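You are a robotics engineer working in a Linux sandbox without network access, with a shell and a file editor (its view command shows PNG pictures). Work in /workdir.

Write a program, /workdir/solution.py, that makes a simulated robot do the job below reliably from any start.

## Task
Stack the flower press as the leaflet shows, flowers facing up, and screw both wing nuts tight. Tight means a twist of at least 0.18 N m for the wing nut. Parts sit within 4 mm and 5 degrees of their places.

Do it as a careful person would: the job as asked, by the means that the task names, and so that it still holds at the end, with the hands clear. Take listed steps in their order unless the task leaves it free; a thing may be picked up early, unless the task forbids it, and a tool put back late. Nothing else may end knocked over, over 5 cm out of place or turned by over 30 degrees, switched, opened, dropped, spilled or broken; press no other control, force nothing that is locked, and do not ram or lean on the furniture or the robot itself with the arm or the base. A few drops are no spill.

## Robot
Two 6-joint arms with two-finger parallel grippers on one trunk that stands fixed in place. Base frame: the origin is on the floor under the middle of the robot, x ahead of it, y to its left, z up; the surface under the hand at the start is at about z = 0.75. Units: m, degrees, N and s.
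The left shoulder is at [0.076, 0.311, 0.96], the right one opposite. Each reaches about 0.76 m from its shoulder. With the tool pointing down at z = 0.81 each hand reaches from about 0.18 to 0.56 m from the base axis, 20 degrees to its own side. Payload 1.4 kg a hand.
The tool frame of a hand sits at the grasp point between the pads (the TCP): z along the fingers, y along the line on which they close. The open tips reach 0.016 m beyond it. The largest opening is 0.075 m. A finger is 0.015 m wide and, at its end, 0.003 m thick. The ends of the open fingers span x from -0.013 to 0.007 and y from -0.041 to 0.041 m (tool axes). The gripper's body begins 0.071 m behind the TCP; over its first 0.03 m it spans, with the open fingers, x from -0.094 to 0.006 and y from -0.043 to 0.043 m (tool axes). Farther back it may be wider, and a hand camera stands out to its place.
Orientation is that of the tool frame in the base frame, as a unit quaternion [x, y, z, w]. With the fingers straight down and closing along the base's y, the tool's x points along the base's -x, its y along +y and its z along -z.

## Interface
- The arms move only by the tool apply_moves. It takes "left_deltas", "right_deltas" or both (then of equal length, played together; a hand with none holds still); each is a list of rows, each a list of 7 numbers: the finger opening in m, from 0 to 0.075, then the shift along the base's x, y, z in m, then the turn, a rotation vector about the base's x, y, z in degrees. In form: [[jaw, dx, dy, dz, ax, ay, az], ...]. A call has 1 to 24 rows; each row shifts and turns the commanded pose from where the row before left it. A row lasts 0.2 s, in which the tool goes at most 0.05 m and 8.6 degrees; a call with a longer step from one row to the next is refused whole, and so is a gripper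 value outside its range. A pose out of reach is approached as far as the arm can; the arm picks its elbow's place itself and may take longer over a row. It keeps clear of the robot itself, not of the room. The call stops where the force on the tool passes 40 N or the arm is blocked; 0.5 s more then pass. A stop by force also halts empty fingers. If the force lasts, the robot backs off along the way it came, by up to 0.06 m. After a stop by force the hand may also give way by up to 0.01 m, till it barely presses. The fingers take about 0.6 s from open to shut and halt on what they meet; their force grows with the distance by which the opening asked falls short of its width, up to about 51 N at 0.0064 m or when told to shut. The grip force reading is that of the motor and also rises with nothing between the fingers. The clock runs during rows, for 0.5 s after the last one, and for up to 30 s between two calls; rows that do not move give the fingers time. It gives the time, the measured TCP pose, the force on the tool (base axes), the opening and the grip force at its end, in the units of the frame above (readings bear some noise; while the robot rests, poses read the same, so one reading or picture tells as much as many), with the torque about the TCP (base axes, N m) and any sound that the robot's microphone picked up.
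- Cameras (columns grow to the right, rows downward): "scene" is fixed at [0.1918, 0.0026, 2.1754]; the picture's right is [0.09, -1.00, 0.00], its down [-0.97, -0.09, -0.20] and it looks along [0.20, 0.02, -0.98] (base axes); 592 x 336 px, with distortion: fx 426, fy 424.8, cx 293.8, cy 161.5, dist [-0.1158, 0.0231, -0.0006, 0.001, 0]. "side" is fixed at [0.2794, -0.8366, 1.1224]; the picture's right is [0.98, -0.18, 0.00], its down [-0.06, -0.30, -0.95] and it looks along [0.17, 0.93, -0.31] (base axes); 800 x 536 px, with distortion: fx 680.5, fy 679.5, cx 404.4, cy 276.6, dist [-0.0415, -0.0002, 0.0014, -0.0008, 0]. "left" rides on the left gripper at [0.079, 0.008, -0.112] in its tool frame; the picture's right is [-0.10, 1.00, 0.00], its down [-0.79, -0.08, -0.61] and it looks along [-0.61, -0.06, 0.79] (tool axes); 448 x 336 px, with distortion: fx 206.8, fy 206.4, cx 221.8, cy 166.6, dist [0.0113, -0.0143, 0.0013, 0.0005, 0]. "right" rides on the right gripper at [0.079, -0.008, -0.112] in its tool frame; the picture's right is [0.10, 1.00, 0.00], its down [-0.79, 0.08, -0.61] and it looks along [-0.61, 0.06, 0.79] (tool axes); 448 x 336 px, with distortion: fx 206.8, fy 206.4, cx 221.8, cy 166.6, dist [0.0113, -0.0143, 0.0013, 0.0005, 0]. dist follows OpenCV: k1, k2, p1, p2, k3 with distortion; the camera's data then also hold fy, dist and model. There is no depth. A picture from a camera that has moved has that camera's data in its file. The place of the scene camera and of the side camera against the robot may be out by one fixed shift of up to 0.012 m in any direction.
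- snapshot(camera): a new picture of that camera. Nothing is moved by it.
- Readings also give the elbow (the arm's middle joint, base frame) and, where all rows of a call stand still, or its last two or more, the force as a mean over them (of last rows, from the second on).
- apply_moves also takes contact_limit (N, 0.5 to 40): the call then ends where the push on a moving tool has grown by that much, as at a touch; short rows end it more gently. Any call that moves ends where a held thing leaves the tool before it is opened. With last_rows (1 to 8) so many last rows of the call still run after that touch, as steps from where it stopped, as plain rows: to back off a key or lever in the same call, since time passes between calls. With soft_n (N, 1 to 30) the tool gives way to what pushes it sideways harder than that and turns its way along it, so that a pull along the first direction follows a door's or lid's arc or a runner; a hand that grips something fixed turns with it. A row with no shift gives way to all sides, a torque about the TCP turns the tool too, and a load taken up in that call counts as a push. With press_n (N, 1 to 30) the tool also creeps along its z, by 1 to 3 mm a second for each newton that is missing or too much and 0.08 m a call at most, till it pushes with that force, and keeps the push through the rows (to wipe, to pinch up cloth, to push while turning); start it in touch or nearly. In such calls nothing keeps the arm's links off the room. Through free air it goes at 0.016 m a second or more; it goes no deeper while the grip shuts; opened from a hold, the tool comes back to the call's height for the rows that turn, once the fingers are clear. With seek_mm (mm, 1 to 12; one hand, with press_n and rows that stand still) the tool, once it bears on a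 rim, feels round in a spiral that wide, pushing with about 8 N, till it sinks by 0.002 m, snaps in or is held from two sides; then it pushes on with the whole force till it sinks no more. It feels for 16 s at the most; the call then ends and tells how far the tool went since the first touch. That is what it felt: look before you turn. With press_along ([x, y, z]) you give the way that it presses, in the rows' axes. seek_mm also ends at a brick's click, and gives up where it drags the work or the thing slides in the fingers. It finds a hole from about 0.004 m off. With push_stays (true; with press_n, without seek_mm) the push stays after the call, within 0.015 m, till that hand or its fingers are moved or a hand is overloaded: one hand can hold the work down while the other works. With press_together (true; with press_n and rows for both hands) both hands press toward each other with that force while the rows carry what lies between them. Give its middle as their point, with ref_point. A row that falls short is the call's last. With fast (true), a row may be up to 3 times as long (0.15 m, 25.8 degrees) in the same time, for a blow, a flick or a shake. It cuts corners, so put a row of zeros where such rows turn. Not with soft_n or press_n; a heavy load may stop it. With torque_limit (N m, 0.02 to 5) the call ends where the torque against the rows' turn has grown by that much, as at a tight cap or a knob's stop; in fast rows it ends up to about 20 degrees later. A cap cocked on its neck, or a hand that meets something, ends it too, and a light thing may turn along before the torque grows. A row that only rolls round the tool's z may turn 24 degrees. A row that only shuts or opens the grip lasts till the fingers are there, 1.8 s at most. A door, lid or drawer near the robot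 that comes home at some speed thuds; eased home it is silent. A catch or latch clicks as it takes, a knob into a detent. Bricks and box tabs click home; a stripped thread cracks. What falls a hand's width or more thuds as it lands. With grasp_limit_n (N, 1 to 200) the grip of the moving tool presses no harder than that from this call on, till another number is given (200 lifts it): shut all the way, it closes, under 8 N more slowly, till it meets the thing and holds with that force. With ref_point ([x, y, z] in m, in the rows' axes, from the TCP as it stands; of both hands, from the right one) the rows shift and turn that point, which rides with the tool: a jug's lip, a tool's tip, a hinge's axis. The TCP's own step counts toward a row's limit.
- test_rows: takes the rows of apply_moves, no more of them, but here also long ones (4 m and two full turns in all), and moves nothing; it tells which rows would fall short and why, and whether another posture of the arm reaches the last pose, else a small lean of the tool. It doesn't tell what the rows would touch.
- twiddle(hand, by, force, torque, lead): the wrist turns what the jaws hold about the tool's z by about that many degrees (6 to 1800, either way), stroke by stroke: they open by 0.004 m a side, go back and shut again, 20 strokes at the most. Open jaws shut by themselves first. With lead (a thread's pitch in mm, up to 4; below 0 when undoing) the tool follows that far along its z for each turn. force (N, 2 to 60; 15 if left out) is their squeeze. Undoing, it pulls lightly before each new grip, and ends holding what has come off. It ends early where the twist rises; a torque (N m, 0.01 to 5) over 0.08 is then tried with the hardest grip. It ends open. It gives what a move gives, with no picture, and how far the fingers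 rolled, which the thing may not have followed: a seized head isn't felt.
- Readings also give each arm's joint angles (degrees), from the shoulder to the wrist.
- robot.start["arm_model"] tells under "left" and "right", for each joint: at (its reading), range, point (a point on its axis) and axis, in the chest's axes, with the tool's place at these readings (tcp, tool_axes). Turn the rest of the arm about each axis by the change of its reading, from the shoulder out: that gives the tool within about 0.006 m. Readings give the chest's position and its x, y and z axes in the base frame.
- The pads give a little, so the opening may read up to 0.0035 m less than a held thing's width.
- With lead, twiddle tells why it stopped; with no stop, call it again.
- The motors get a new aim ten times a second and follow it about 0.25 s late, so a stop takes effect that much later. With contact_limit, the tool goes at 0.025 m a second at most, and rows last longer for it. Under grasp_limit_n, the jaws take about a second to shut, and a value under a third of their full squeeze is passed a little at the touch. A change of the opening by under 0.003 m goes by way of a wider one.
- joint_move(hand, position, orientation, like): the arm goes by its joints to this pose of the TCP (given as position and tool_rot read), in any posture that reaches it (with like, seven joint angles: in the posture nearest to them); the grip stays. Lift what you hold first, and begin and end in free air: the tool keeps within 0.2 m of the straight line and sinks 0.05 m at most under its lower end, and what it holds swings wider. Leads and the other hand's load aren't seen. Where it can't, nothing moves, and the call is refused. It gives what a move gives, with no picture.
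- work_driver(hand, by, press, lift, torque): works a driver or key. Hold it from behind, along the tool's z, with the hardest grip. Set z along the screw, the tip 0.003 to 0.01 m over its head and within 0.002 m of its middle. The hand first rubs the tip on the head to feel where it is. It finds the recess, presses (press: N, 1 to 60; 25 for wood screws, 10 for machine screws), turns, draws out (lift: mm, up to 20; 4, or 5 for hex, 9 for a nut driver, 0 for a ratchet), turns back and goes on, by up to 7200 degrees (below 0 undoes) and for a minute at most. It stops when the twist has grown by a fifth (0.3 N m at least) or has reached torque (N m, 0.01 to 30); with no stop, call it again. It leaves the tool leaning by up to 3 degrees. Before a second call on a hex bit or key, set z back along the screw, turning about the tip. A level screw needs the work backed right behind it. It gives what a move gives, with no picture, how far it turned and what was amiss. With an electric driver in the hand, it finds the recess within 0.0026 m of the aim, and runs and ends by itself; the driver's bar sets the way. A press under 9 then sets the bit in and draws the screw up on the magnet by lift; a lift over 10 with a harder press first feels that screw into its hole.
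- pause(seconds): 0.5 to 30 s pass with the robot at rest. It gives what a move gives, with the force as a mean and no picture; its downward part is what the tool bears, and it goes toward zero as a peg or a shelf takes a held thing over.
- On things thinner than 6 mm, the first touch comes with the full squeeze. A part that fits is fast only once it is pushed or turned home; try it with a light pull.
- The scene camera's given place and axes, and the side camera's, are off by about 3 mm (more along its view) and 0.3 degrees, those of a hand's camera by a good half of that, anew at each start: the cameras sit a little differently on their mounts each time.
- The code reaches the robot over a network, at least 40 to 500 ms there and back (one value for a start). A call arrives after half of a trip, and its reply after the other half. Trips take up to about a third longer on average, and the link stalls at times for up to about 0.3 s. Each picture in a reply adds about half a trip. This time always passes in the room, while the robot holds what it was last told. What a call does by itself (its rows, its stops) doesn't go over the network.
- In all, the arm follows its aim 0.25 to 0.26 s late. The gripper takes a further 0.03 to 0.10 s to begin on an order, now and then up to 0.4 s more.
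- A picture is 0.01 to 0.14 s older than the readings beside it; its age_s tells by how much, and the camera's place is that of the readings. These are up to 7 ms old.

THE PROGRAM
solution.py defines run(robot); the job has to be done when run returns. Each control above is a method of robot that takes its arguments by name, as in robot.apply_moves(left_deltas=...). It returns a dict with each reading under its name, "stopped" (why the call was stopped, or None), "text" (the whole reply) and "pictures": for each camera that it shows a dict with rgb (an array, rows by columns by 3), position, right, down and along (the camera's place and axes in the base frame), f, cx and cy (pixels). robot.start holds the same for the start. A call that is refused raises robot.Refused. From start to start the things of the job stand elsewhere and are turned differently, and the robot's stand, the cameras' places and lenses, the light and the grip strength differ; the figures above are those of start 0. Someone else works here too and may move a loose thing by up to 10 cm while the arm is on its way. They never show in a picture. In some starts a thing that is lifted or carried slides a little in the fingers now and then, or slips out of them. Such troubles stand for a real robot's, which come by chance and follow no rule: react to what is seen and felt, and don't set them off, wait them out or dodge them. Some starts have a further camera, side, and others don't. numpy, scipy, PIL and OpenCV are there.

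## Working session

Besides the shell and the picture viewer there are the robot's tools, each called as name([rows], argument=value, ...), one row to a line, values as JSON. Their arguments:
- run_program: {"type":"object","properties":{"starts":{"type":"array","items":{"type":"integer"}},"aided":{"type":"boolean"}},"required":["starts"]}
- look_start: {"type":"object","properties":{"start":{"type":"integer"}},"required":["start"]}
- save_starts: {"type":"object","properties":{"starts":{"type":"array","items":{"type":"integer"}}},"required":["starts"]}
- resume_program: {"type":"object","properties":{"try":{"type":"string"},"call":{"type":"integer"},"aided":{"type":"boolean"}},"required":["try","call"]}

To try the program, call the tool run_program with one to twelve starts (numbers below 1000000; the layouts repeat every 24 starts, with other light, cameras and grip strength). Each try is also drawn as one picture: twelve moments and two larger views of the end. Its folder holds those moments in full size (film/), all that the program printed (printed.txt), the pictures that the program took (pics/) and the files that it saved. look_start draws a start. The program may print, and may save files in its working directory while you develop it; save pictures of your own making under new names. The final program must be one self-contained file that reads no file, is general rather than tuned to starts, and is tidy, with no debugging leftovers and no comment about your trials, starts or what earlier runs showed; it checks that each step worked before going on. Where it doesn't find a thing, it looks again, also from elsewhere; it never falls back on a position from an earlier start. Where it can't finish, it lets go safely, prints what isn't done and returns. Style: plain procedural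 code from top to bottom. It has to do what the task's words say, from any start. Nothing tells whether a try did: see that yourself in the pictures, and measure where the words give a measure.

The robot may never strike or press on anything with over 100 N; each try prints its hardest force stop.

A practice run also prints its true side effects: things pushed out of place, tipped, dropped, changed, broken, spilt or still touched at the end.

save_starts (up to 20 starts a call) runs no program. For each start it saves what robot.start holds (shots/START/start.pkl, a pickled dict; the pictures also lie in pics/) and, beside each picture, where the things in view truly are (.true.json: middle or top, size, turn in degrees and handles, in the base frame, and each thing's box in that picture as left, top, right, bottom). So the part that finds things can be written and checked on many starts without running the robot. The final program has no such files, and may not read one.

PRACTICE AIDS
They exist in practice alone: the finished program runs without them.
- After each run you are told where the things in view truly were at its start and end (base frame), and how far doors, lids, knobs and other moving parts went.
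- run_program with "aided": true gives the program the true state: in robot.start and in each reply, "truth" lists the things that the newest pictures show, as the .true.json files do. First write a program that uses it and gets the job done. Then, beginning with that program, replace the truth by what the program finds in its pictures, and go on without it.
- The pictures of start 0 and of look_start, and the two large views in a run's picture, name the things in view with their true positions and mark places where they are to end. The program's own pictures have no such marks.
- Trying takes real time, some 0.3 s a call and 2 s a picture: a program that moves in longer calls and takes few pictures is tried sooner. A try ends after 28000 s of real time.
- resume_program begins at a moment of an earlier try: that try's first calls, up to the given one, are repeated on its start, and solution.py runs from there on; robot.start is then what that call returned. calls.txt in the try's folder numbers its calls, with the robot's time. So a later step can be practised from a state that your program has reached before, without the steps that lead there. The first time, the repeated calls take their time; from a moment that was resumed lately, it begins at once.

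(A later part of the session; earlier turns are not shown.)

View /workdir/view/a.png

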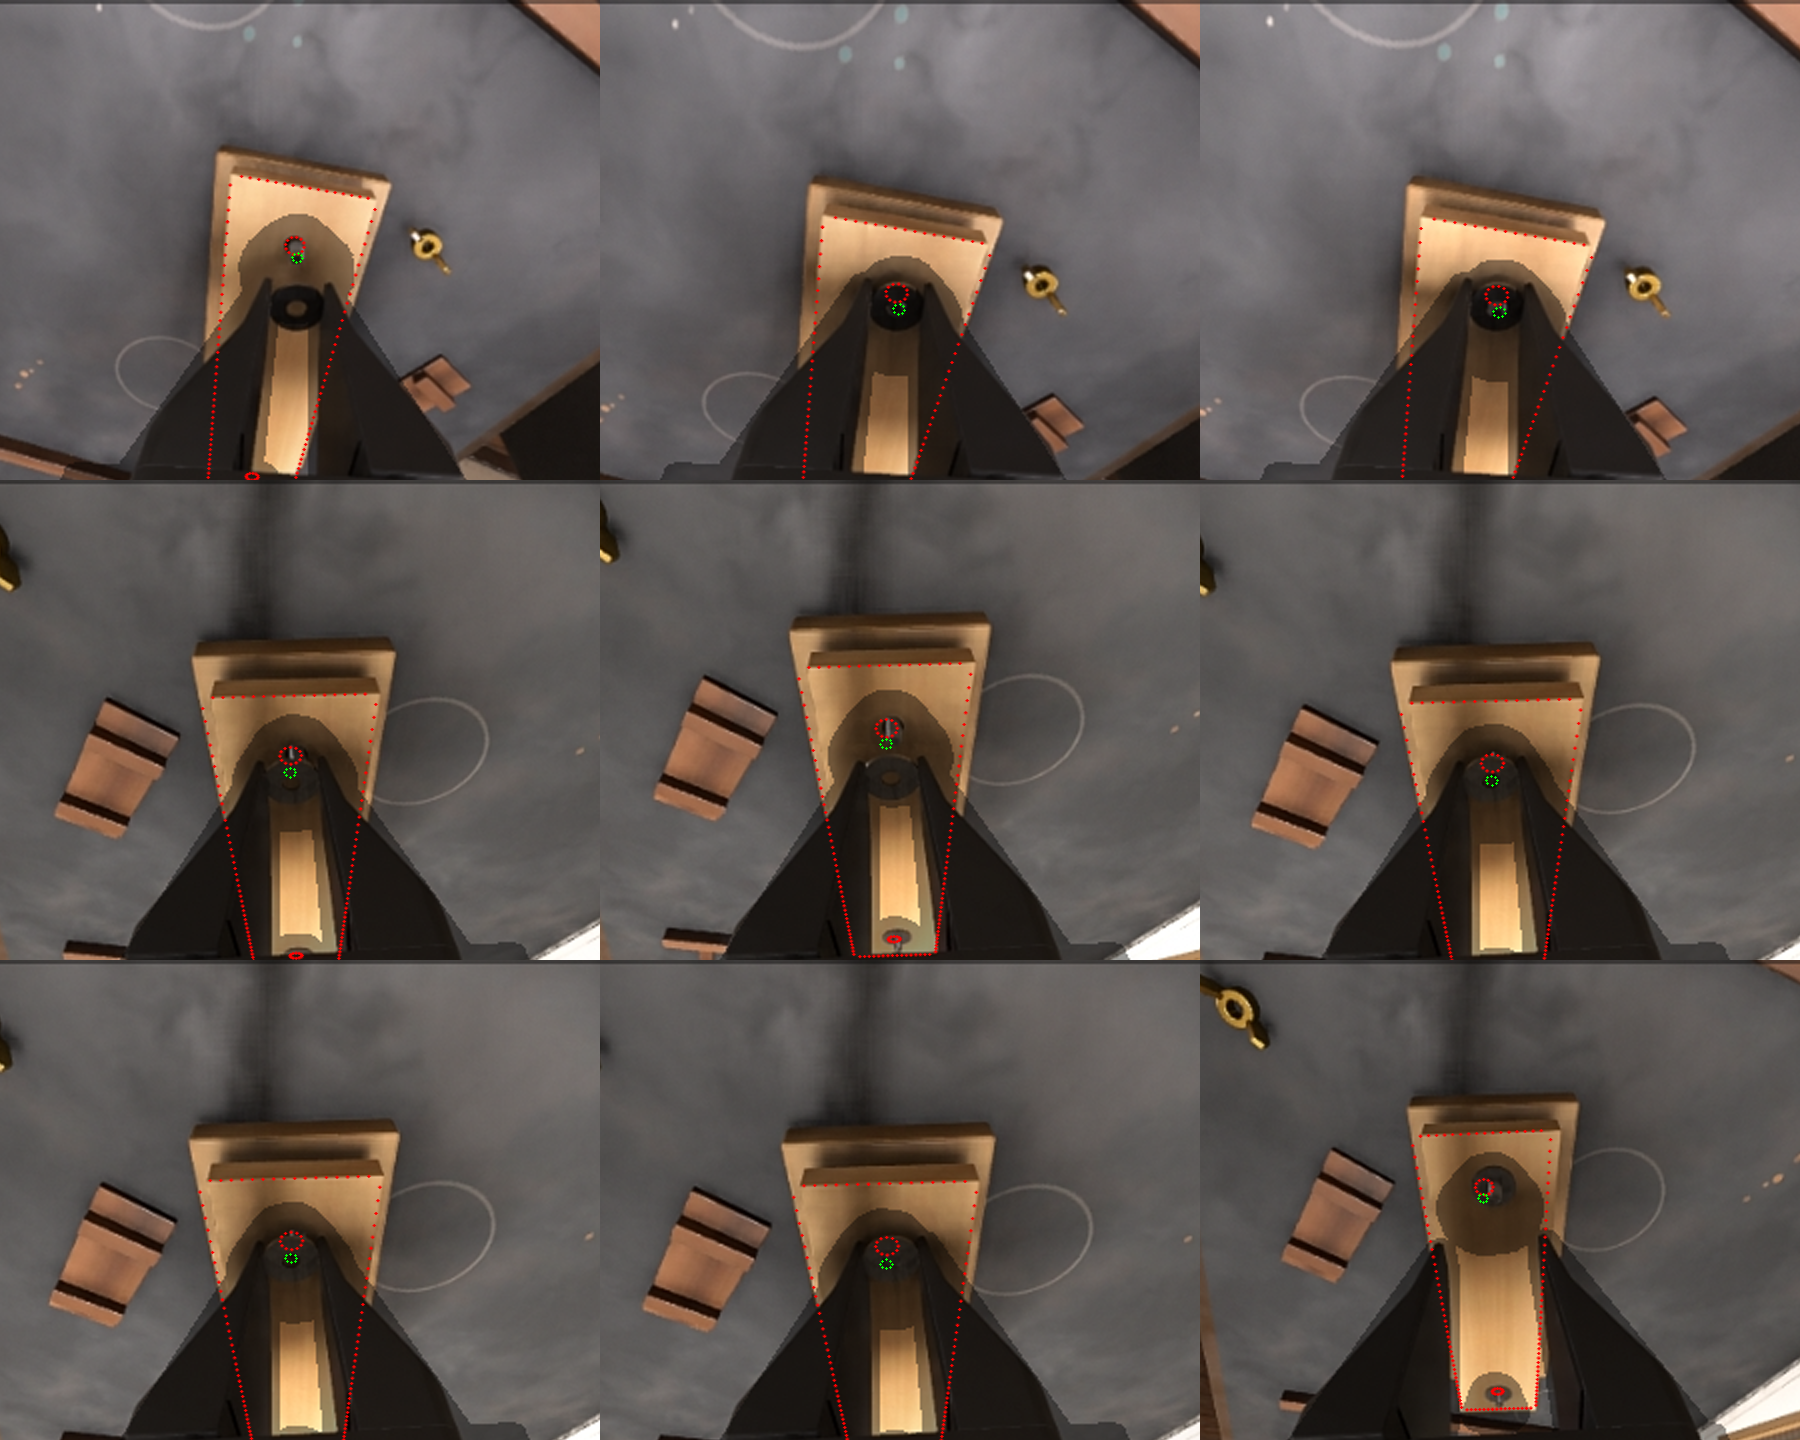

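```bash
cd /workdir && wc -l src/* probes/* tools/* && cat src/10_core.py
```

```text
    355 src/10_core.py
    318 src/20_vision.py
     92 src/25_table.py
     93 src/27_small.py
    104 src/30_calib.py
    147 src/40_handle.py
    123 src/45_arrange.py
    194 src/50_stack.py
    172 src/60_fasten.py
     94 src/65_screw.py
     71 src/80_run.py
     35 src/95_dev.py
     22 probes/arr.py
     12 probes/blk.py
     21 probes/cal.py
     27 probes/full.py
     33 probes/hooks.py
     14 probes/play.py
     18 probes/small.py
      5 probes/stk.py
      7 probes/wash.py
      0 tools/__pycache__
      5 tools/build.sh
     17 tools/cal0.py
     29 tools/cal1.py
     21 tools/cal2.py
     23 tools/cal3.py
     27 tools/dev.py
      9 tools/ed.py
     18 tools/far0.py
     14 tools/far1.py
     19 tools/far2.py
     64 tools/fit0.py
     36 tools/geo.py
     19 tools/kin.py
      1 tools/last.sh
     49 tools/lib0.py
     72 tools/lib1.py
     18 tools/mont.py
     12 tools/nut0.py
     12 tools/nut1.py
     14 tools/pics.py
     46 tools/plan0.py
     40 tools/plan1.py
     15 tools/play1.py
     25 tools/play2.py
     12 tools/play3.py
     21 tools/plot0.py
     13 tools/sc0.py
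     24 tools/sc1.py
     17 tools/small0.py
     28 tools/small1.py
     19 tools/small2.py
     13 tools/tab0.py
     17 tools/vis0.py
     12 tools/wa0.py
     20 tools/wall0.py
   2758 totalwc: tools/__pycache__: Is a directory
```

```bash
cd /workdir && cat src/20_vision.py src/25_table.py
```

```text
# ---------------------------------------------------------------- pictures

def given_pose(picture):
    pose = shift(*picture['position'])
    pose[:3, :3] = Rotation.from_matrix(np.array([picture[axis] for axis in ('right', 'down', 'along')]).T).as_matrix()
    return pose


def camera_on(hand, tool, errors=None):
    errors = state['errors'][hand] if errors is None else errors
    return tool @ state['mount'][hand] @ twist(errors[13:19])


def project(view, points):
    local = apply(inverse(view['at']), points)
    depth = np.maximum(local[..., 2], 1e-3)
    x, y = local[..., 0] / depth, local[..., 1] / depth
    lens = view['lens']
    k1, k2, p1, p2, k3 = lens.get('dist', np.zeros(5))
    r2 = np.minimum(x * x + y * y, 2.5)
    radial = 1 + r2 * (k1 + r2 * (k2 + r2 * k3))
    u = x * radial + 2 * p1 * x * y + p2 * (r2 + 2 * x * x)
    v = y * radial + 2 * p2 * x * y + p1 * (r2 + 2 * y * y)
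    return np.stack([lens['f'] * u + lens['cx'], lens.get('fy', lens['f']) * v + lens['cy']], -1)


def sample(image, pixels, border=cv2.BORDER_REPLICATE):
    grid = np.clip(pixels, -999, 9999).astype(np.float32).reshape(len(pixels), -1, 2)
    return cv2.remap(image, grid, None, cv2.INTER_LINEAR, borderMode=border).reshape(pixels.shape[:-1] + image.shape[2:])


def seen(view, pixels):
    return sample(view['clear'], pixels, cv2.BORDER_CONSTANT) > 0.99


def without(view, *bodies, margin=3):
    """The view, less what these convex bodies (arrays of points) hide."""
    hidden = np.zeros(view['clear'].shape, np.uint8)
    for points in bodies:
        depth = apply(inverse(view['at']), points)[:, 2] - 0.01
        front, behind = np.flatnonzero(depth > 0), np.flatnonzero(depth <= 0)
        if not len(front):
            continue
        cuts = [(points[i] * depth[j] - points[j] * depth[i]) / (depth[j] - depth[i]) for i in front for j in behind]
        pixels = project(view, np.array([*points[front], *cuts]))
        hull = cv2.convexHull(pixels.round().astype(np.int32))
        cv2.fillPoly(hidden, [hull], 1)
        cv2.polylines(hidden, [hull], True, 1, max(1, 2 * margin - 1))
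    return {**view, 'clear': view['clear'] * (1 - hidden)}


def gripper_bodies(opening):
    """The fingers and the gripper's body, as points in the tool frame."""
    finger = [(0.004, 0, 0.016), (-0.006, 0, 0.016), (0.004, 0.003, 0.016), (0.004, 0.014, -0.03),
              (0.004, 0.026, -0.064), (0.004, 0, -0.064), (-0.04, 0.003, -0.028), (-0.088, 0.008, -0.06)]
    body = [(x, y, z) for x in (0.004, -0.094) for y in (-0.045, 0.045) for z in (-0.064, -0.13)]
    return [np.array(body)] + [(np.array(finger) + [0, opening / 2, 0]) * [1, side, 1] for side in (1, -1)]


def arm_bodies(hand):
    """The links of an arm, as points in the base frame."""
    tool = tool_at(hand)
    centre = apply(tool, -WRIST_TO_TCP)
    joints = [shoulder(hand), state['reply'][hand + '_elbow'], centre - 0.074 * tool[:3, 2], centre - [0, 0, 0.11]]
    ball = np.array(list(itertools.product((-0.04, 0.04), repeat=3)))
    links = [np.r_[ball + a, ball + b] for a, b in zip(joints, joints[1:])]
    return links + [apply(tool, body) for body in (*gripper_bodies(OPEN), ball / 2 + state['mount'][hand][:3, 3])]


def take_view(camera):
    picture = state['robot'].snapshot(camera=camera)['pictures'][camera]
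    image = picture['rgb'].astype(np.float32)
    clear = np.zeros(image.shape[:2], np.float32)
    clear[2:-2, 2:-2] = 1
    view = {'camera': camera, 'image': image, 'clear': clear, 'bloom': 0.0,
            'lens': {key: picture[key] for key in ('f', 'fy', 'cx', 'cy', 'dist') if key in picture}}
    if camera not in SIDE:
        view.update(given=given_pose(picture), at=given_pose(picture) @ twist(state['scene_twist']))
        return without(view, *arm_bodies('left'), *arm_bodies('right'), margin=1)
    reading = given_pose(picture) @ inverse(state['mount'][camera])
    tool = true_pose(camera, reading)
    view.update(reading=reading, tool=tool, at=camera_on(camera, tool), bloom=state['errors'][camera][19])
    return without(view, *(apply(tool, body) for body in gripper_bodies(width_of(camera))), margin=5)


def from_above(view, frame, size, step):
    """The picture laid on the xy plane of a frame (rows along x), and where it is valid."""
    x, y = np.meshgrid(*(np.arange(-s / 2, s / 2 + step / 2, step) for s in size), indexing='ij')
    pixels = project(view, apply(frame, np.stack([x, y, 0 * x], -1)))
    return sample(view['image'], pixels), seen(view, pixels)


# ---------------------------------------------------------------- fitting outlines

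def outline(kind, step=0.005, holes=True):
    """Points round a part's top face, their outward normals, and the side (4: a hole) of each."""
    length, width, _ = SIZE[kind]
    rows = []
    for side, (nx, ny) in enumerate([(1, 0), (-1, 0), (0, 1), (0, -1)]):
        half = (width if nx else length) / 2 - 0.004
        for s in np.linspace(-half, half, int(2 * half / step * (1.5 if nx else 1)) + 1):
            rows.append((nx * length / 2 + abs(ny) * s, ny * width / 2 + abs(nx) * s, 0, nx, ny, 0, side))
    if holes and kind != 'base':
        for x, angle in itertools.product((BOLT_X, -BOLT_X), np.arange(12) * np.pi / 6):
            nx, ny = np.cos(angle), np.sin(angle)
            rows.append((x - nx * HOLE_RADIUS, -ny * HOLE_RADIUS, 0, nx, ny, 0, 4))
    rows = np.array(rows)
    return rows[:, :3], rows[:, 3:6], rows[:, 6].astype(int)


def contrast(inside, outside, any_colour):
    """How much an edge stands out; a face counts as brighter than its visible sides and the table."""
    step = inside - outside
    brighter = step.mean(-1)
    return np.where(any_colour, np.maximum(brighter, 0.8 * np.sqrt((step ** 2).mean(-1))), brighter)


def measure_edges(view, pose, model, reach):
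    """Look for each edge point up to reach pixels along its normal.

    Gives the pixels by which the edge lies outside the model (nan where there is none), their
    derivatives by a twist of the part, and which points are in view.
    """
    local, local_normals, sides = model
    points, normals = apply(pose, local), local_normals @ pose[:3, :3].T
    pixels = project(view, points)
    moves = np.stack([project(view, points + 1e-4 * axis) - pixels for axis in pose[:3, :3].T], -1) / 1e-4
    along = np.einsum('nij,nj->ni', moves, np.cross([0, 0, 1], local_normals))
    across = np.stack([along[:, 1], -along[:, 0]], -1) / (np.linalg.norm(along, axis=1, keepdims=True) + 1e-9)
    gradient = np.einsum('ni,nij->nj', across, moves)
    flip = np.sign((gradient * local_normals).sum(1, keepdims=True))
    across, gradient = across * flip, gradient * flip

    offsets = np.arange(-reach - 1.25, reach + 1.3, 0.5)
    image = cv2.GaussianBlur(view['image'], (0, 0), 0.5 + reach / 12)
    profile = sample(image, pixels[:, None] + across[:, None] * offsets[:, None])
    side_hidden = (((view['at'][:3, 3] - points) * normals).sum(1) < 0) & (sides < 4)
    strength = contrast(profile[:, :-3], profile[:, 3:], side_hidden[:, None])
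    middles = offsets[1:-4] + 0.75
    before, here, after = strength[:, :-2], strength[:, 1:-1], strength[:, 2:]
    peaks = (here >= before) & (here > after) & (here > 5)
    merit = np.where(peaks, np.sqrt(np.clip(here, 0, 60)) * np.exp(-0.8 * (middles / reach) ** 2), 0)
    best = np.arange(len(local)), merit.argmax(1)
    found = middles[best[1]] + 0.25 * (before - after)[best] / np.minimum((before - 2 * here + after)[best], -1e-6)
    visible = seen(view, pixels) & seen(view, pixels + 2 * across) & seen(view, pixels - 2 * across)
    visible &= (sides < 4) | ((gradient * local_normals).sum(1) * HOLE_RADIUS > 2)
    usable = visible & (merit[best] > 0) & seen(view, pixels + across * np.clip(found, -reach, reach)[:, None])
    return np.where(usable, found - view['bloom'], np.nan), np.c_[gradient, np.cross(local, gradient)], visible


def weights_for(misses, scale):
    return np.where(np.isnan(misses), 0, 1 / (1 + (np.nan_to_num(misses) / scale) ** 2) ** 2)


def refine(view, part, freedom, reaches=(6, 4, 2.5, 2.5, 2), pivot=0.0):
    """Fit a part's pose to the edges in a view. Its 'fit' is the share of the outline that agrees.

    The freedom is that of a twist about a pivot on the part's long axis.
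    """
    model = outline(part['kind'])
    prior = adjoint(shift(-pivot)).T @ np.diag(freedom ** -2.0) @ adjoint(shift(-pivot))
    pose = part['at']
    for reach in reaches:
        misses, slopes, visible = measure_edges(view, pose, model, reach)
        step = np.zeros(6)
        for scale in (reach, reach / 2, reach / 3):
            weighted = slopes.T * weights_for(misses - slopes @ step, scale)
            pull = prior @ untwist(inverse(part['at']) @ pose)
            step = np.linalg.solve(weighted @ slopes + prior, weighted @ np.nan_to_num(misses) - pull)
        pose = pose @ twist(step)
    agree = np.abs(np.nan_to_num(misses - slopes @ step, nan=9)) < 1
    sides = [agree[visible & (model[2] == side)] for side in range(5)]
    left = np.nan_to_num(misses - slopes @ step)
    equations = np.c_[slopes, np.ones(len(left)), left] * np.sqrt(weights_for(misses - slopes @ step, 0.7))[:, None]
    return {**part, 'at': pose, 'fit': agree.sum() / max(visible.sum(), 20), 'equations': equations,
            'sides': np.array([s.mean() if len(s) > 3 else np.nan for s in sides])}


def sound(fit, least=0.75):
    return fit['fit'] > least and not np.any(fit['sides'][:4] < 0.35)


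def search(view, parts, pivot, freedom, any_colour=False):
    """The twist about a pivot that lays the outlines of the parts best on the picture."""
    points, normals = [], []
    for part in parts:
        local, local_normals, sides = outline(part['kind'], 0.012, holes=False)
        local, local_normals = (np.r_[rows, rows[sides < 2]] for rows in (local, local_normals))
        pose = inverse(pivot) @ part['at']
        points.append(apply(pose, local))
        normals.append(local_normals @ pose[:3, :3].T)
    points, normals = np.concatenate(points), np.concatenate(normals)
    image = cv2.GaussianBlur(view['image'], (0, 0), 1.2)
    dice = np.random.default_rng(0)
    mean, deviation = np.zeros(6), np.diag(freedom)
    for gap in np.linspace(max(0.007, freedom[0]), 0.002, 12):
        tries = mean + dice.standard_normal((400, 6)) @ deviation
        turns = Rotation.from_rotvec(tries[:, 3:]).as_matrix().transpose(0, 2, 1)
        pixels = [project(view, apply(pivot, (points + side * gap * normals) @ turns + tries[:, None, :3]))
                  for side in (-1, 1)]
        inside, outside = (sample(image, p) for p in pixels)
        evidence = np.clip(contrast(inside, outside, any_colour) / 40, -0.5, 1) * (inside.max(-1) > 90)
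        scores = np.where(seen(view, pixels[0]) & seen(view, pixels[1]), evidence, 0.4).sum(1)
        elite = tries[np.argsort(((tries / freedom) ** 2).sum(1) * 0.5 - scores)[:25]]
        mean = elite.mean(0)
        deviation = np.linalg.cholesky(0.85 * np.cov(elite.T) + 0.15 * deviation.T @ deviation).T
    return pivot @ twist(mean) @ inverse(pivot)


# ---------------------------------------------------------------- the whole table

MAP_MIDDLE, MAP_SIZE, MAP_STEP = (0.54, 0.0), (0.72, 1.44), 0.002


def map_pixels(points):
    """Column and row on the map of the table."""
    return ((np.asarray(points)[..., :2] - MAP_MIDDLE + np.array(MAP_SIZE) / 2) / MAP_STEP)[..., ::-1]


def table_map(view, z):
    return from_above(view, shift(*MAP_MIDDLE, z), MAP_SIZE, MAP_STEP)


def rectangles(image, bright):
    """The likeliest places on the map for bright rectangles of the parts' sizes, best first."""
    image = cv2.GaussianBlur(image, (0, 0), 0.7)
    dx, dy = (cv2.Sobel(image, -1, axis, 1 - axis, ksize=1) for axis in (0, 1))
    tensor = np.dstack([(dx * dx).sum(2), 2 * (dx * dy).sum(2), (dy * dy).sum(2)]).reshape(-1, 3)
    solid = cv2.morphologyEx(bright.astype(np.uint8), cv2.MORPH_CLOSE, np.ones((7, 7)))
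    middles = np.flatnonzero(cv2.distanceTransform(solid, cv2.DIST_L2, 3) * MAP_STEP > 0.016)[::2]
    columns, candidates = image.shape[1], []
    for kind in ('base', 'board', 'spacer'):
        points, normals, sides = outline(kind, 0.016, holes=False)
        face = face_points({'kind': kind, 'at': np.eye(4)}, (0.9, 0.65), (5, 3))
        scores, angles = np.zeros(bright.size, np.float32), np.zeros(bright.size)
        for angle in range(0, 180, 2):
            rim, inside = ((apply(turn(angle), p)[:, :2] / MAP_STEP).round().astype(int) @ [columns, 1]
                           for p in (points, face))
            spots = middles[solid.take(middles[:, None] + inside, mode='clip').sum(1) >= len(inside) - 1]
            nx, ny, _ = apply(turn(angle), normals).T
            power = (tensor.take(spots[:, None] + rim, axis=0, mode='clip') * np.c_[nx * nx, nx * ny, ny * ny]).sum(2)
            edge = [np.sqrt(np.clip(power[:, sides == side] / 2500, 0, 1)).mean(1) for side in range(4)]
            score = 0.2 * (edge[0] + edge[1]) + 0.6 * np.sqrt(edge[2] * edge[3])
            better = score > scores[spots]
            scores[spots[better]], angles[spots[better]] = score[better], angle
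        scores = scores.reshape(bright.shape)
        for row, column in np.argwhere((scores > 0.55) & (scores == cv2.dilate(scores, np.ones((7, 7))))):
            x, y = np.array([row, column]) * MAP_STEP + MAP_MIDDLE - np.array(MAP_SIZE) / 2
            pose = shift(x, y, REST_TOP + 0.003) @ turn(angles[row * columns + column])
            candidates.append({'kind': kind, 'at': pose, 'score': scores[row, column]})
    return sorted(candidates, key=lambda candidate: -candidate['score'])


def colour_name(view, part):
    """Which blotter this is, told by its flower; 'spacer' for a plain face."""
    pixels = project(view, face_points(part, (0.72, 0.7), (48, 13)))
    colours = sample(view['image'], pixels)[seen(view, pixels)]
    if len(colours) < 300:
        return None
    paper = np.percentile(colours, 75, axis=0)
    shade = np.log((colours + 8) / (paper + 8))
    tint = shade - shade.mean(1, keepdims=True)
    petals = (np.linalg.norm(tint, axis=1) > 0.12) & (tint[:, 1] < 0.4 * np.abs(tint).max(1)) & (shade.mean(1) < -0.12)
    if petals.mean() < 0.04:
        return 'spacer'
    red, green, blue = colours[petals].mean(0)
    hue = np.degrees(np.arctan2(np.sqrt(3) * (green - blue), 2 * red - green - blue))
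    return 'yellow' if hue > 8 else 'pink' if hue > -45 else 'blue'


def overlap(part, other, margin=0.0):
    return (depth_inside(other, face_points(part)) > -margin).mean()


def light_and_dark(image, valid):
    """Masks of what is bright enough to be a part, and of what is as dark as the table."""
    light = image.max(2)
    rows, columns = (slice(*sorted(map_pixels([(0.34, -0.45), (0.68, 0.45)])[:, i].astype(int))) for i in (1, 0))
    usual = np.percentile(light[rows, columns][valid[rows, columns]], 40)
    ground = cv2.morphologyEx(cv2.blur(light, (7, 7)), cv2.MORPH_OPEN, np.ones((91, 91)))
    dark = light < 1.25 * np.clip(ground, 0.85 * usual, 1.2 * usual) + 8
    pale = cv2.morphologyEx((~dark | ~valid).astype(np.uint8), cv2.MORPH_CLOSE, np.ones((5, 5)))
    leaflet_and_walls = cv2.morphologyEx(pale, cv2.MORPH_OPEN, np.ones((81, 81))) > 0
    return ~dark & valid & ~leaflet_and_walls, dark & valid


def find_parts(view):
    """The base, the board and the plates that a view of the whole table shows."""
    image, valid = table_map(view, REST_TOP + 0.003)
    bright, dark = light_and_dark(image, valid)
    candidates = rectangles(image, bright)
    for part in candidates:
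        local, normals, _ = outline(part['kind'], 0.01, holes=False)
        part['apart'] = sample(dark.astype(np.float32), map_pixels(apply(part['at'], local + 0.012 * normals))).mean()
    found = []
    for kind, least_score, least_apart in (('base', 0.72, 0.6), ('spacer', 0.85, 0.7), ('board', 0.62, 0.2),
                                           ('spacer', 0.75, 0.55)):
        fits = []
        for part in candidates:
            if part['kind'] != kind or part['score'] < least_score or part['apart'] < least_apart:
                continue
            if any(overlap(part, other) > (0.5 if other['kind'] == 'base' else 0.75) for other in found):
                continue
            fit = refine(view, part, spread([5, 5, 0.1], [0.1, 0.1, 3]), (2, 1.5, 1.5))
            if kind == 'spacer':
                found.append(fit)
            elif kind == 'base' or colour_name(view, fit) not in BLOTTERS:
                fits.append(fit)
        if fits:
            found.append(max(fits, key=lambda fit: fit['score'] - 0.12 * np.any(fit['sides'][:2] < 0.2)))
    bare = without(view, *(corners(part) for part in found if part['kind'] == 'board'), margin=2)
    found = [{**part, 'kind': colour_name(bare, part)} if part['kind'] == 'spacer' else part for part in found]
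    for part in found:
        part['covered'] = any(other['kind'] == 'board' and other is not part and overlap(other, part, 0.004) > 0
                              for other in found if part['kind'])
    return [part for part in found if part['kind']]


def map_points(pixels):
    return np.asarray(pixels)[..., ::-1] * MAP_STEP + MAP_MIDDLE - np.array(MAP_SIZE) / 2


def map_grid():
    rows, columns = (round(size / MAP_STEP) + 1 for size in MAP_SIZE)
    x, y = np.moveaxis(map_points(np.dstack(np.meshgrid(np.arange(columns), np.arange(rows)))), -1, 0)
    return np.dstack([x, y, np.full(x.shape, TABLE)])


def disc(diameter):
    return cv2.getStructuringElement(cv2.MORPH_ELLIPSE, (int(diameter / MAP_STEP) | 1,) * 2)


def shade_and_tint(image):
    shade = np.log(image + 8)
    return shade.mean(-1), shade - shade.mean(-1, keepdims=True)


def oddness(image, ground):
    """How unlike its background each pixel is."""
    (shade, tint), (ground_shade, ground_tint) = shade_and_tint(image), shade_and_tint(ground)
    return np.hypot(shade - ground_shade, 3 * np.linalg.norm(tint - ground_tint, axis=-1))


def table_colour(view):
    """The map of a view, where it shows anything, and where that is of the table's colour."""
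    image, valid = table_map(view, TABLE + 0.005)
    image = cv2.GaussianBlur(image, (0, 0), 1)
    dark = light_and_dark(image, valid)[1]
    x, y, _ = np.moveaxis(map_grid(), -1, 0)
    tint = shade_and_tint(image)[1]
    usual = np.median(tint[dark & (np.abs(x - 0.52) < 0.16) & (np.abs(y) < 0.4)], axis=0)
    return image, valid, dark & (np.linalg.norm(tint - usual, axis=2) < 0.1)


def find_edges(view):
    """Note the table's near edge, and its left edge, where the wall stands."""
    _, valid, like_table = table_colour(view)
    labels, _ = ndimage.label(cv2.morphologyEx(like_table.astype(np.uint8), cv2.MORPH_OPEN, disc(0.016)))
    wide = (labels > 0) & (np.bincount(labels.ravel())[labels] * MAP_STEP ** 2 > 0.02)
    x, y, _ = np.moveaxis(map_grid(), -1, 0)
    across, along = np.abs(x - 0.56) < 0.18, (np.abs(y) > 0.15) & (np.abs(y + 0.06) < 0.36)
    state['wall'] = max(state['wall'], y[0, (wide & across).sum(0) > 0.35 * (valid & across).sum(0) + 10][-1])
    state['near_edge'] = x[(wide & along).sum(1) > 0.2 * (valid & along).sum(1) + 5, 0][0]


def odd_map(view):
    """How unlike bare table each place on the map looks; 1 where it is hidden or off the table."""
    image, valid, like_table = table_colour(view)
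    weight = cv2.GaussianBlur(like_table.astype(np.float32), (0, 0), 10) + 1e-6
    odd = oddness(image, cv2.GaussianBlur(image * like_table[..., None], (0, 0), 10) / weight[..., None])
    x, y, _ = np.moveaxis(map_grid(), -1, 0)
    odd[(weight < 0.05) | ~valid | (x < state['near_edge']) | (y > state['wall'] - 0.01)] = 1
    return np.minimum(odd, 1)


def lone_spots(odd):
    """The places of small things that stand alone, likeliest first."""
    smooth = cv2.GaussianBlur(odd, (0, 0), 1.5)
    lone = smooth - 2 * ndimage.percentile_filter(smooth, 80, footprint=disc(0.042) > np.pad(disc(0.038), 1))
    peaks = np.argwhere((lone > 0.04) & (lone == cv2.dilate(lone, disc(0.04))) & (map_grid()[..., 0] < 0.82))
    return [map_points(peak[::-1]) for peak in sorted(peaks, key=lambda peak: -lone[tuple(peak)])]


def footprint(part, margin):
    return depth_inside(part, map_grid()) > -margin


def bare_table(*views):
    """Where one of the views shows bare table and no wing nut is known to stand."""
    bare = np.any([odd_map(view) < 0.3 for view in views], axis=0)
    bare = cv2.morphologyEx(bare.astype(np.uint8), cv2.MORPH_CLOSE, disc(0.007)) > 0
    for nut in state['nuts']:
        bare &= np.linalg.norm(map_grid() - nut[:3, 3], axis=2) > 0.024
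    return bare


def free_places(kind, bare, least):
    """Poses for a part on the bare table, and the gap that each leaves to other things."""
    room = cv2.distanceTransform(bare.astype(np.uint8), cv2.DIST_L2, 3) * MAP_STEP
    middles = map_grid()[::3, ::4][room[::3, ::4] > SIZE[kind][1] / 2 + least]
    middles = middles[middles[:, 0] < 0.66] + [0, 0, SIZE[kind][2]]
    points = face_points({'kind': kind, 'at': np.eye(4)}, count=(15, 5))
    places, gaps = [], []
    for yaw in range(0, 180, 6):
        gap = sample(room, map_pixels(middles[:, None] + apply(turn(yaw), points)), cv2.BORDER_CONSTANT).min(1)
        poses = np.tile(turn(yaw), ((gap > least).sum(), 1, 1))
        poses[:, :3, 3] = middles[gap > least]
        places.append(poses)
        gaps.append(gap[gap > least])
    return np.concatenate(places), np.concatenate(gaps)
```

```bash
cd /workdir && cat src/27_small.py src/30_calib.py
```

```text
# ---------------------------------------------------------------- seeing washers and wing nuts

def circle(radius, z=0.0, count=24):
    angles = np.arange(count) * 2 * np.pi / count
    return np.c_[radius * np.cos(angles), radius * np.sin(angles), np.full(count, z)]


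def solids(kind):
    """The convex bodies of a washer or a wing nut; z counts from the top of the ring."""
    radius, _, height = RINGS[kind]
    wing = np.array([(x, y, z) for x, z in WING for y in (-0.00125, 0.00125)])
    return [np.r_[circle(radius), circle(radius, -height)]] + ([wing, wing * [-1, 1, 1]] if kind == 'nut' else [])


def on_level(view, point, z):
    """Where the camera's ray through a point meets a height."""
    eye = view['at'][:3, 3]
    return eye + (point - eye) * (z - eye[2]) / (point[2] - eye[2])


def peaks_of(scores, least, apart):
    peaks = np.argwhere((scores > least) & (scores == cv2.dilate(scores, np.ones((apart, apart)))))
    return sorted(peaks, key=lambda peak: -scores[tuple(peak)])


def ring_scores(view, kind, frame, size, step):
    """How well the edges round each place on a frame's xy plane follow the two circles of a ring."""
    margin = round(0.014 / step)
    image, valid = from_above(view, frame, np.array(size) + 2 * margin * step, step)
    shade, tint = shade_and_tint(image)
    colour = cv2.GaussianBlur(np.dstack([shade, 2 * tint]), (0, 0), 0.0004 / step)
    slope = (np.gradient(colour, axis=0) + 1j * np.gradient(colour, axis=1)) * 0.001 / step
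    power = cv2.GaussianBlur((np.abs(slope) ** 2).sum(-1), (0, 0), 0.001 / step)
    field = (slope ** 2).sum(-1) * valid / (power + 0.04 ** 2)
    x, y = np.mgrid[-margin:margin + 1, -margin:margin + 1] * step
    outer, inner = (np.exp(-((np.hypot(x, y) - radius) / max(step, 0.0005)) ** 2) for radius in RINGS[kind][:2])
    kernel = np.exp(2j * np.arctan2(y, x)) * (0.65 * outer / outer.sum() + 0.35 * inner / inner.sum())
    scores = cv2.filter2D(field.real, -1, kernel.real) + cv2.filter2D(field.imag, -1, kernel.imag)
    return scores[margin:-margin, margin:-margin]


def ring_near(view, kind, frame, reach):
    """The likeliest ring near the origin of a frame, on its xy plane."""
    step = 0.00025
    scores = ring_scores(view, kind, frame, (2 * reach, 2 * reach), step)
    cell = np.array(np.unravel_index(scores.argmax(), scores.shape))
    return {'kind': kind, 'at': frame @ shift(*cell * step - reach), 'fit': scores.max()}


def find_washers(view, frame, size):
    step = 0.001
    scores = ring_scores(view, 'washer', frame, size, step)
    return [ring_near(view, 'washer', frame @ shift(*peak * step - np.array(size) / 2), 0.002)
            for peak in peaks_of(scores, 0.3, 19)[:8]]


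def brass(view):
    """The view as one channel that tells how yellow each pixel is."""
    red, green, blue = np.moveaxis(np.log(view['image'] + 8), -1, 0)
    return {**view, 'image': (red + green) / 2 - blue}


def nut_silhouette(eye, yaw, step, size):
    """What an eye sees of a wing nut at the origin, laid on the xy plane."""
    image = np.zeros((round(size / step) + 1,) * 2, np.uint8)
    for body in solids('nut'):
        body = apply(turn(yaw), body)
        flat = eye[:2] + (body[:, :2] - eye[:2]) * eye[2] / (eye[2] - body[:, 2:])
        cv2.fillConvexPoly(image, cv2.convexHull(((flat[:, ::-1] + size / 2) / step * 16).astype(np.int32)), 255, shift=4)
    return cv2.GaussianBlur(image.astype(np.float32), (0, 0), np.linalg.norm(eye) / 200 / step)


def nut_near(yellow, frame, reach):
    """The likeliest wing nut near the origin of a frame, with the top of its boss on the xy plane."""
    step, size = 0.0005, 0.044
    image, _ = from_above(yellow, frame, (size + 2 * reach,) * 2, step)
    eye = apply(inverse(frame), yellow['at'][:3, 3])
    scores = np.array([cv2.matchTemplate(image, nut_silhouette(eye, yaw, step, size), cv2.TM_CCOEFF_NORMED)
                       for yaw in range(0, 180, 6)])
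    yaw, *cell = np.unravel_index(scores.argmax(), scores.shape)
    return {'kind': 'nut', 'at': frame @ shift(*np.array(cell) * step - reach) @ turn(6 * yaw), 'fit': scores.max()}


def find_nuts(view, frame, size):
    step, yellow = 0.002, brass(view)
    image, valid = from_above(yellow, frame, size, step)
    image = cv2.GaussianBlur(image, (0, 0), 2)
    xx, yy, xy = (cv2.Sobel(image, -1, *order) for order in ((2, 0), (0, 2), (1, 1)))
    blobs = (-(xx + yy) / 2 - np.hypot((xx - yy) / 2, xy)) * cv2.erode(valid.astype(np.uint8), np.ones((9, 9)))
    return [nut_near(yellow, frame @ shift(*peak * step - np.array(size) / 2), 0.008)
            for peak in peaks_of(blobs, 0.05, 15)[:12]]
# ---------------------------------------------------------------- calibration

def sighting(hand, point, heading, pitch, stand_off):
    """The tool pose from which the camera has a point in the free part of its picture."""
    tool = hang(heading, pitch)
    tool[:3, 3] = point - apply(tool @ state['mount'][hand], np.array([0, -0.38, 0.92]) * stand_off)
    return tool


def viewpoint(hand, point, heading, pitch, stand_off):
    """A sighting with a heading that counts from the arm's direction, as nearly as the arm reaches it."""
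    polar = to_polar(hand, sighting(hand, point, azimuth_of(hand, shift(*point)) + heading, pitch, stand_off))
    polar[2:4] = max(polar[2], TABLE + 0.08), np.clip(polar[3], -100, 100)
    return within_reach(hand, from_polar(hand, polar), 15)


def adjust(sightings, parts, guess):
    """Fit the errors of both arms and the scene camera, and the parts' places, to all sightings."""
    count = len(ERROR_SPREAD)
    spreads = np.concatenate([ERROR_SPREAD, ERROR_SPREAD, spread(9, 0.35), [0.3]]
                             + [spread([20, 20, 0.2], [0.03, 0.03, 5])] * len(parts)
                             + [spread(0.6, 0.1)] * len(sightings))
    own = {'left': np.arange(count), 'right': np.arange(count) + count, 'scene': np.arange(7) + 2 * count}
    first_part = 2 * count + 7
    x = np.r_[guess, np.zeros(len(spreads) - len(guess))]

    def camera_pose(view, values):
        hand, errors = view['camera'], values[:-6]
        if hand not in SIDE:
            return view['given'] @ twist(errors[:6]) @ twist(values[-6:])
        return camera_on(hand, true_pose(hand, view['reading'], errors), errors) @ twist(values[-6:])

    for rounds in range(3):
        normal, pull = np.diag(spreads ** -2.0), -x / spreads ** 2
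        for number, (view, fits) in enumerate(sightings):
            columns = np.r_[own[view['camera']], first_part + 6 * (len(parts) + number) + np.arange(6)]
            camera = camera_pose(view, x[columns])
            if rounds == 0:
                view['slopes'] = np.array([untwist(inverse(camera) @ camera_pose(view, x[columns] + step)) / 1e-5
                                           for step in np.eye(len(columns)) * 1e-5]).T
            for index, fit in fits.items():
                part_columns = first_part + 6 * index + np.arange(6)
                relative = inverse(camera) @ parts[index]['at'] @ twist(x[part_columns])
                slopes, ones, misses = fit['equations'][:, :6], fit['equations'][:, 6], fit['equations'][:, 7]
                misses = misses - slopes @ untwist(inverse(fit['at']) @ view['at'] @ relative)
                misses -= ones * (x[columns[-7]] - view['bloom'])
                rows = np.zeros((len(misses), len(x)))
                rows[:, columns] = -slopes @ adjoint(inverse(relative)) @ view['slopes']
                rows[:, part_columns], rows[:, columns[-7]] = slopes, ones
                fresh = rounds == 0 and number == len(sightings) - 1
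                weight = 1 if fresh else 1 / (1 + misses @ misses / (ones @ ones))
                normal += weight * rows.T @ rows
                pull += weight * rows.T @ misses
        x += np.linalg.solve(normal, pull)
    for hand in SIDE:
        state['errors'][hand] = x[own[hand]]
        state['shift'][hand] = arm_shift(hand, x[own[hand]])
    state['scene_twist'] = x[own['scene'][:6]]
    return x, [{**part, 'at': part['at'] @ twist(x[first_part + 6 * i:][:6])} for i, part in enumerate(parts)]


def sight_parts(view, parts, covers):
    """Each part's own fit in a view whose place is unsure."""
    near = {i: part for i, part in enumerate(parts) if seen(view, project(view, face_points(part))).mean() > 0.2}
    best = {}
    for freedom in (spread(4, 1.2), spread(8, 3), spread(16, 2), spread(12, 4)):
        if len(best) >= 0.6 * len(near):
            break
        correction = search(view, near.values(), view['tool'], freedom)
        bare = without(view, *(apply(correction, body) for body in covers))
        fits = {i: refine(bare, {**part, 'at': correction @ part['at']}, spread(3, 1.2)) for i, part in near.items()}
        best = max(best, {i: fit for i, fit in fits.items() if sound(fit)}, key=len)
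    return best


def calibrate(scene, parts):
    """The joints read some degrees off: learn by how much, from pictures of the parts that lie flat."""
    flat = [part for part in parts if part['kind'] != 'board' and not part['covered']]
    covers = [corners(part, 0.008) for part in parts if part['kind'] == 'board']
    sightings = [(scene, dict(enumerate(flat)))]
    guess, placed = adjust(sightings, flat, [])
    base = next(part for part in flat if part['kind'] == 'base')['at'][:3, 3]
    for hand in SIDE:
        own = sorted((part['at'] for part in flat if part['kind'] != 'base' and part['at'][1, 3] * SIDE[hand] > 0),
                     key=lambda pose: radius_of(hand, pose))
        own = [pose[:3, 3] for pose in own] or [base]
        near, middle, far = own[0], np.mean(own, axis=0), own[-1]
        good = 0
        for point, heading, pitch, stand_off in [
                (middle, 0, 10, 0.33), (near, 85, 0, 0.28), (near, 70, 25, 0.2), (far, 0, 30, 0.24), (near, 0, 0, 0.2),
                (near, -75, 20, 0.2), (middle, -85, 0, 0.28), (base, -45, 10, 0.27), (base, 0, 28, 0.22),
                (base, 45, 10, 0.25)]:
            travel(hand, viewpoint(hand, point, heading * SIDE[hand], pitch, stand_off), settle=3)
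            view = take_view(hand)
            fits = sight_parts(view, placed, covers)
            if fits:
                sightings.append((view, fits))
                guess, placed = adjust(sightings, flat, guess)
                good += 1
        park(hand)
        if good < 6:
            raise Trouble(f'the {hand} camera sees too little of the parts')
```

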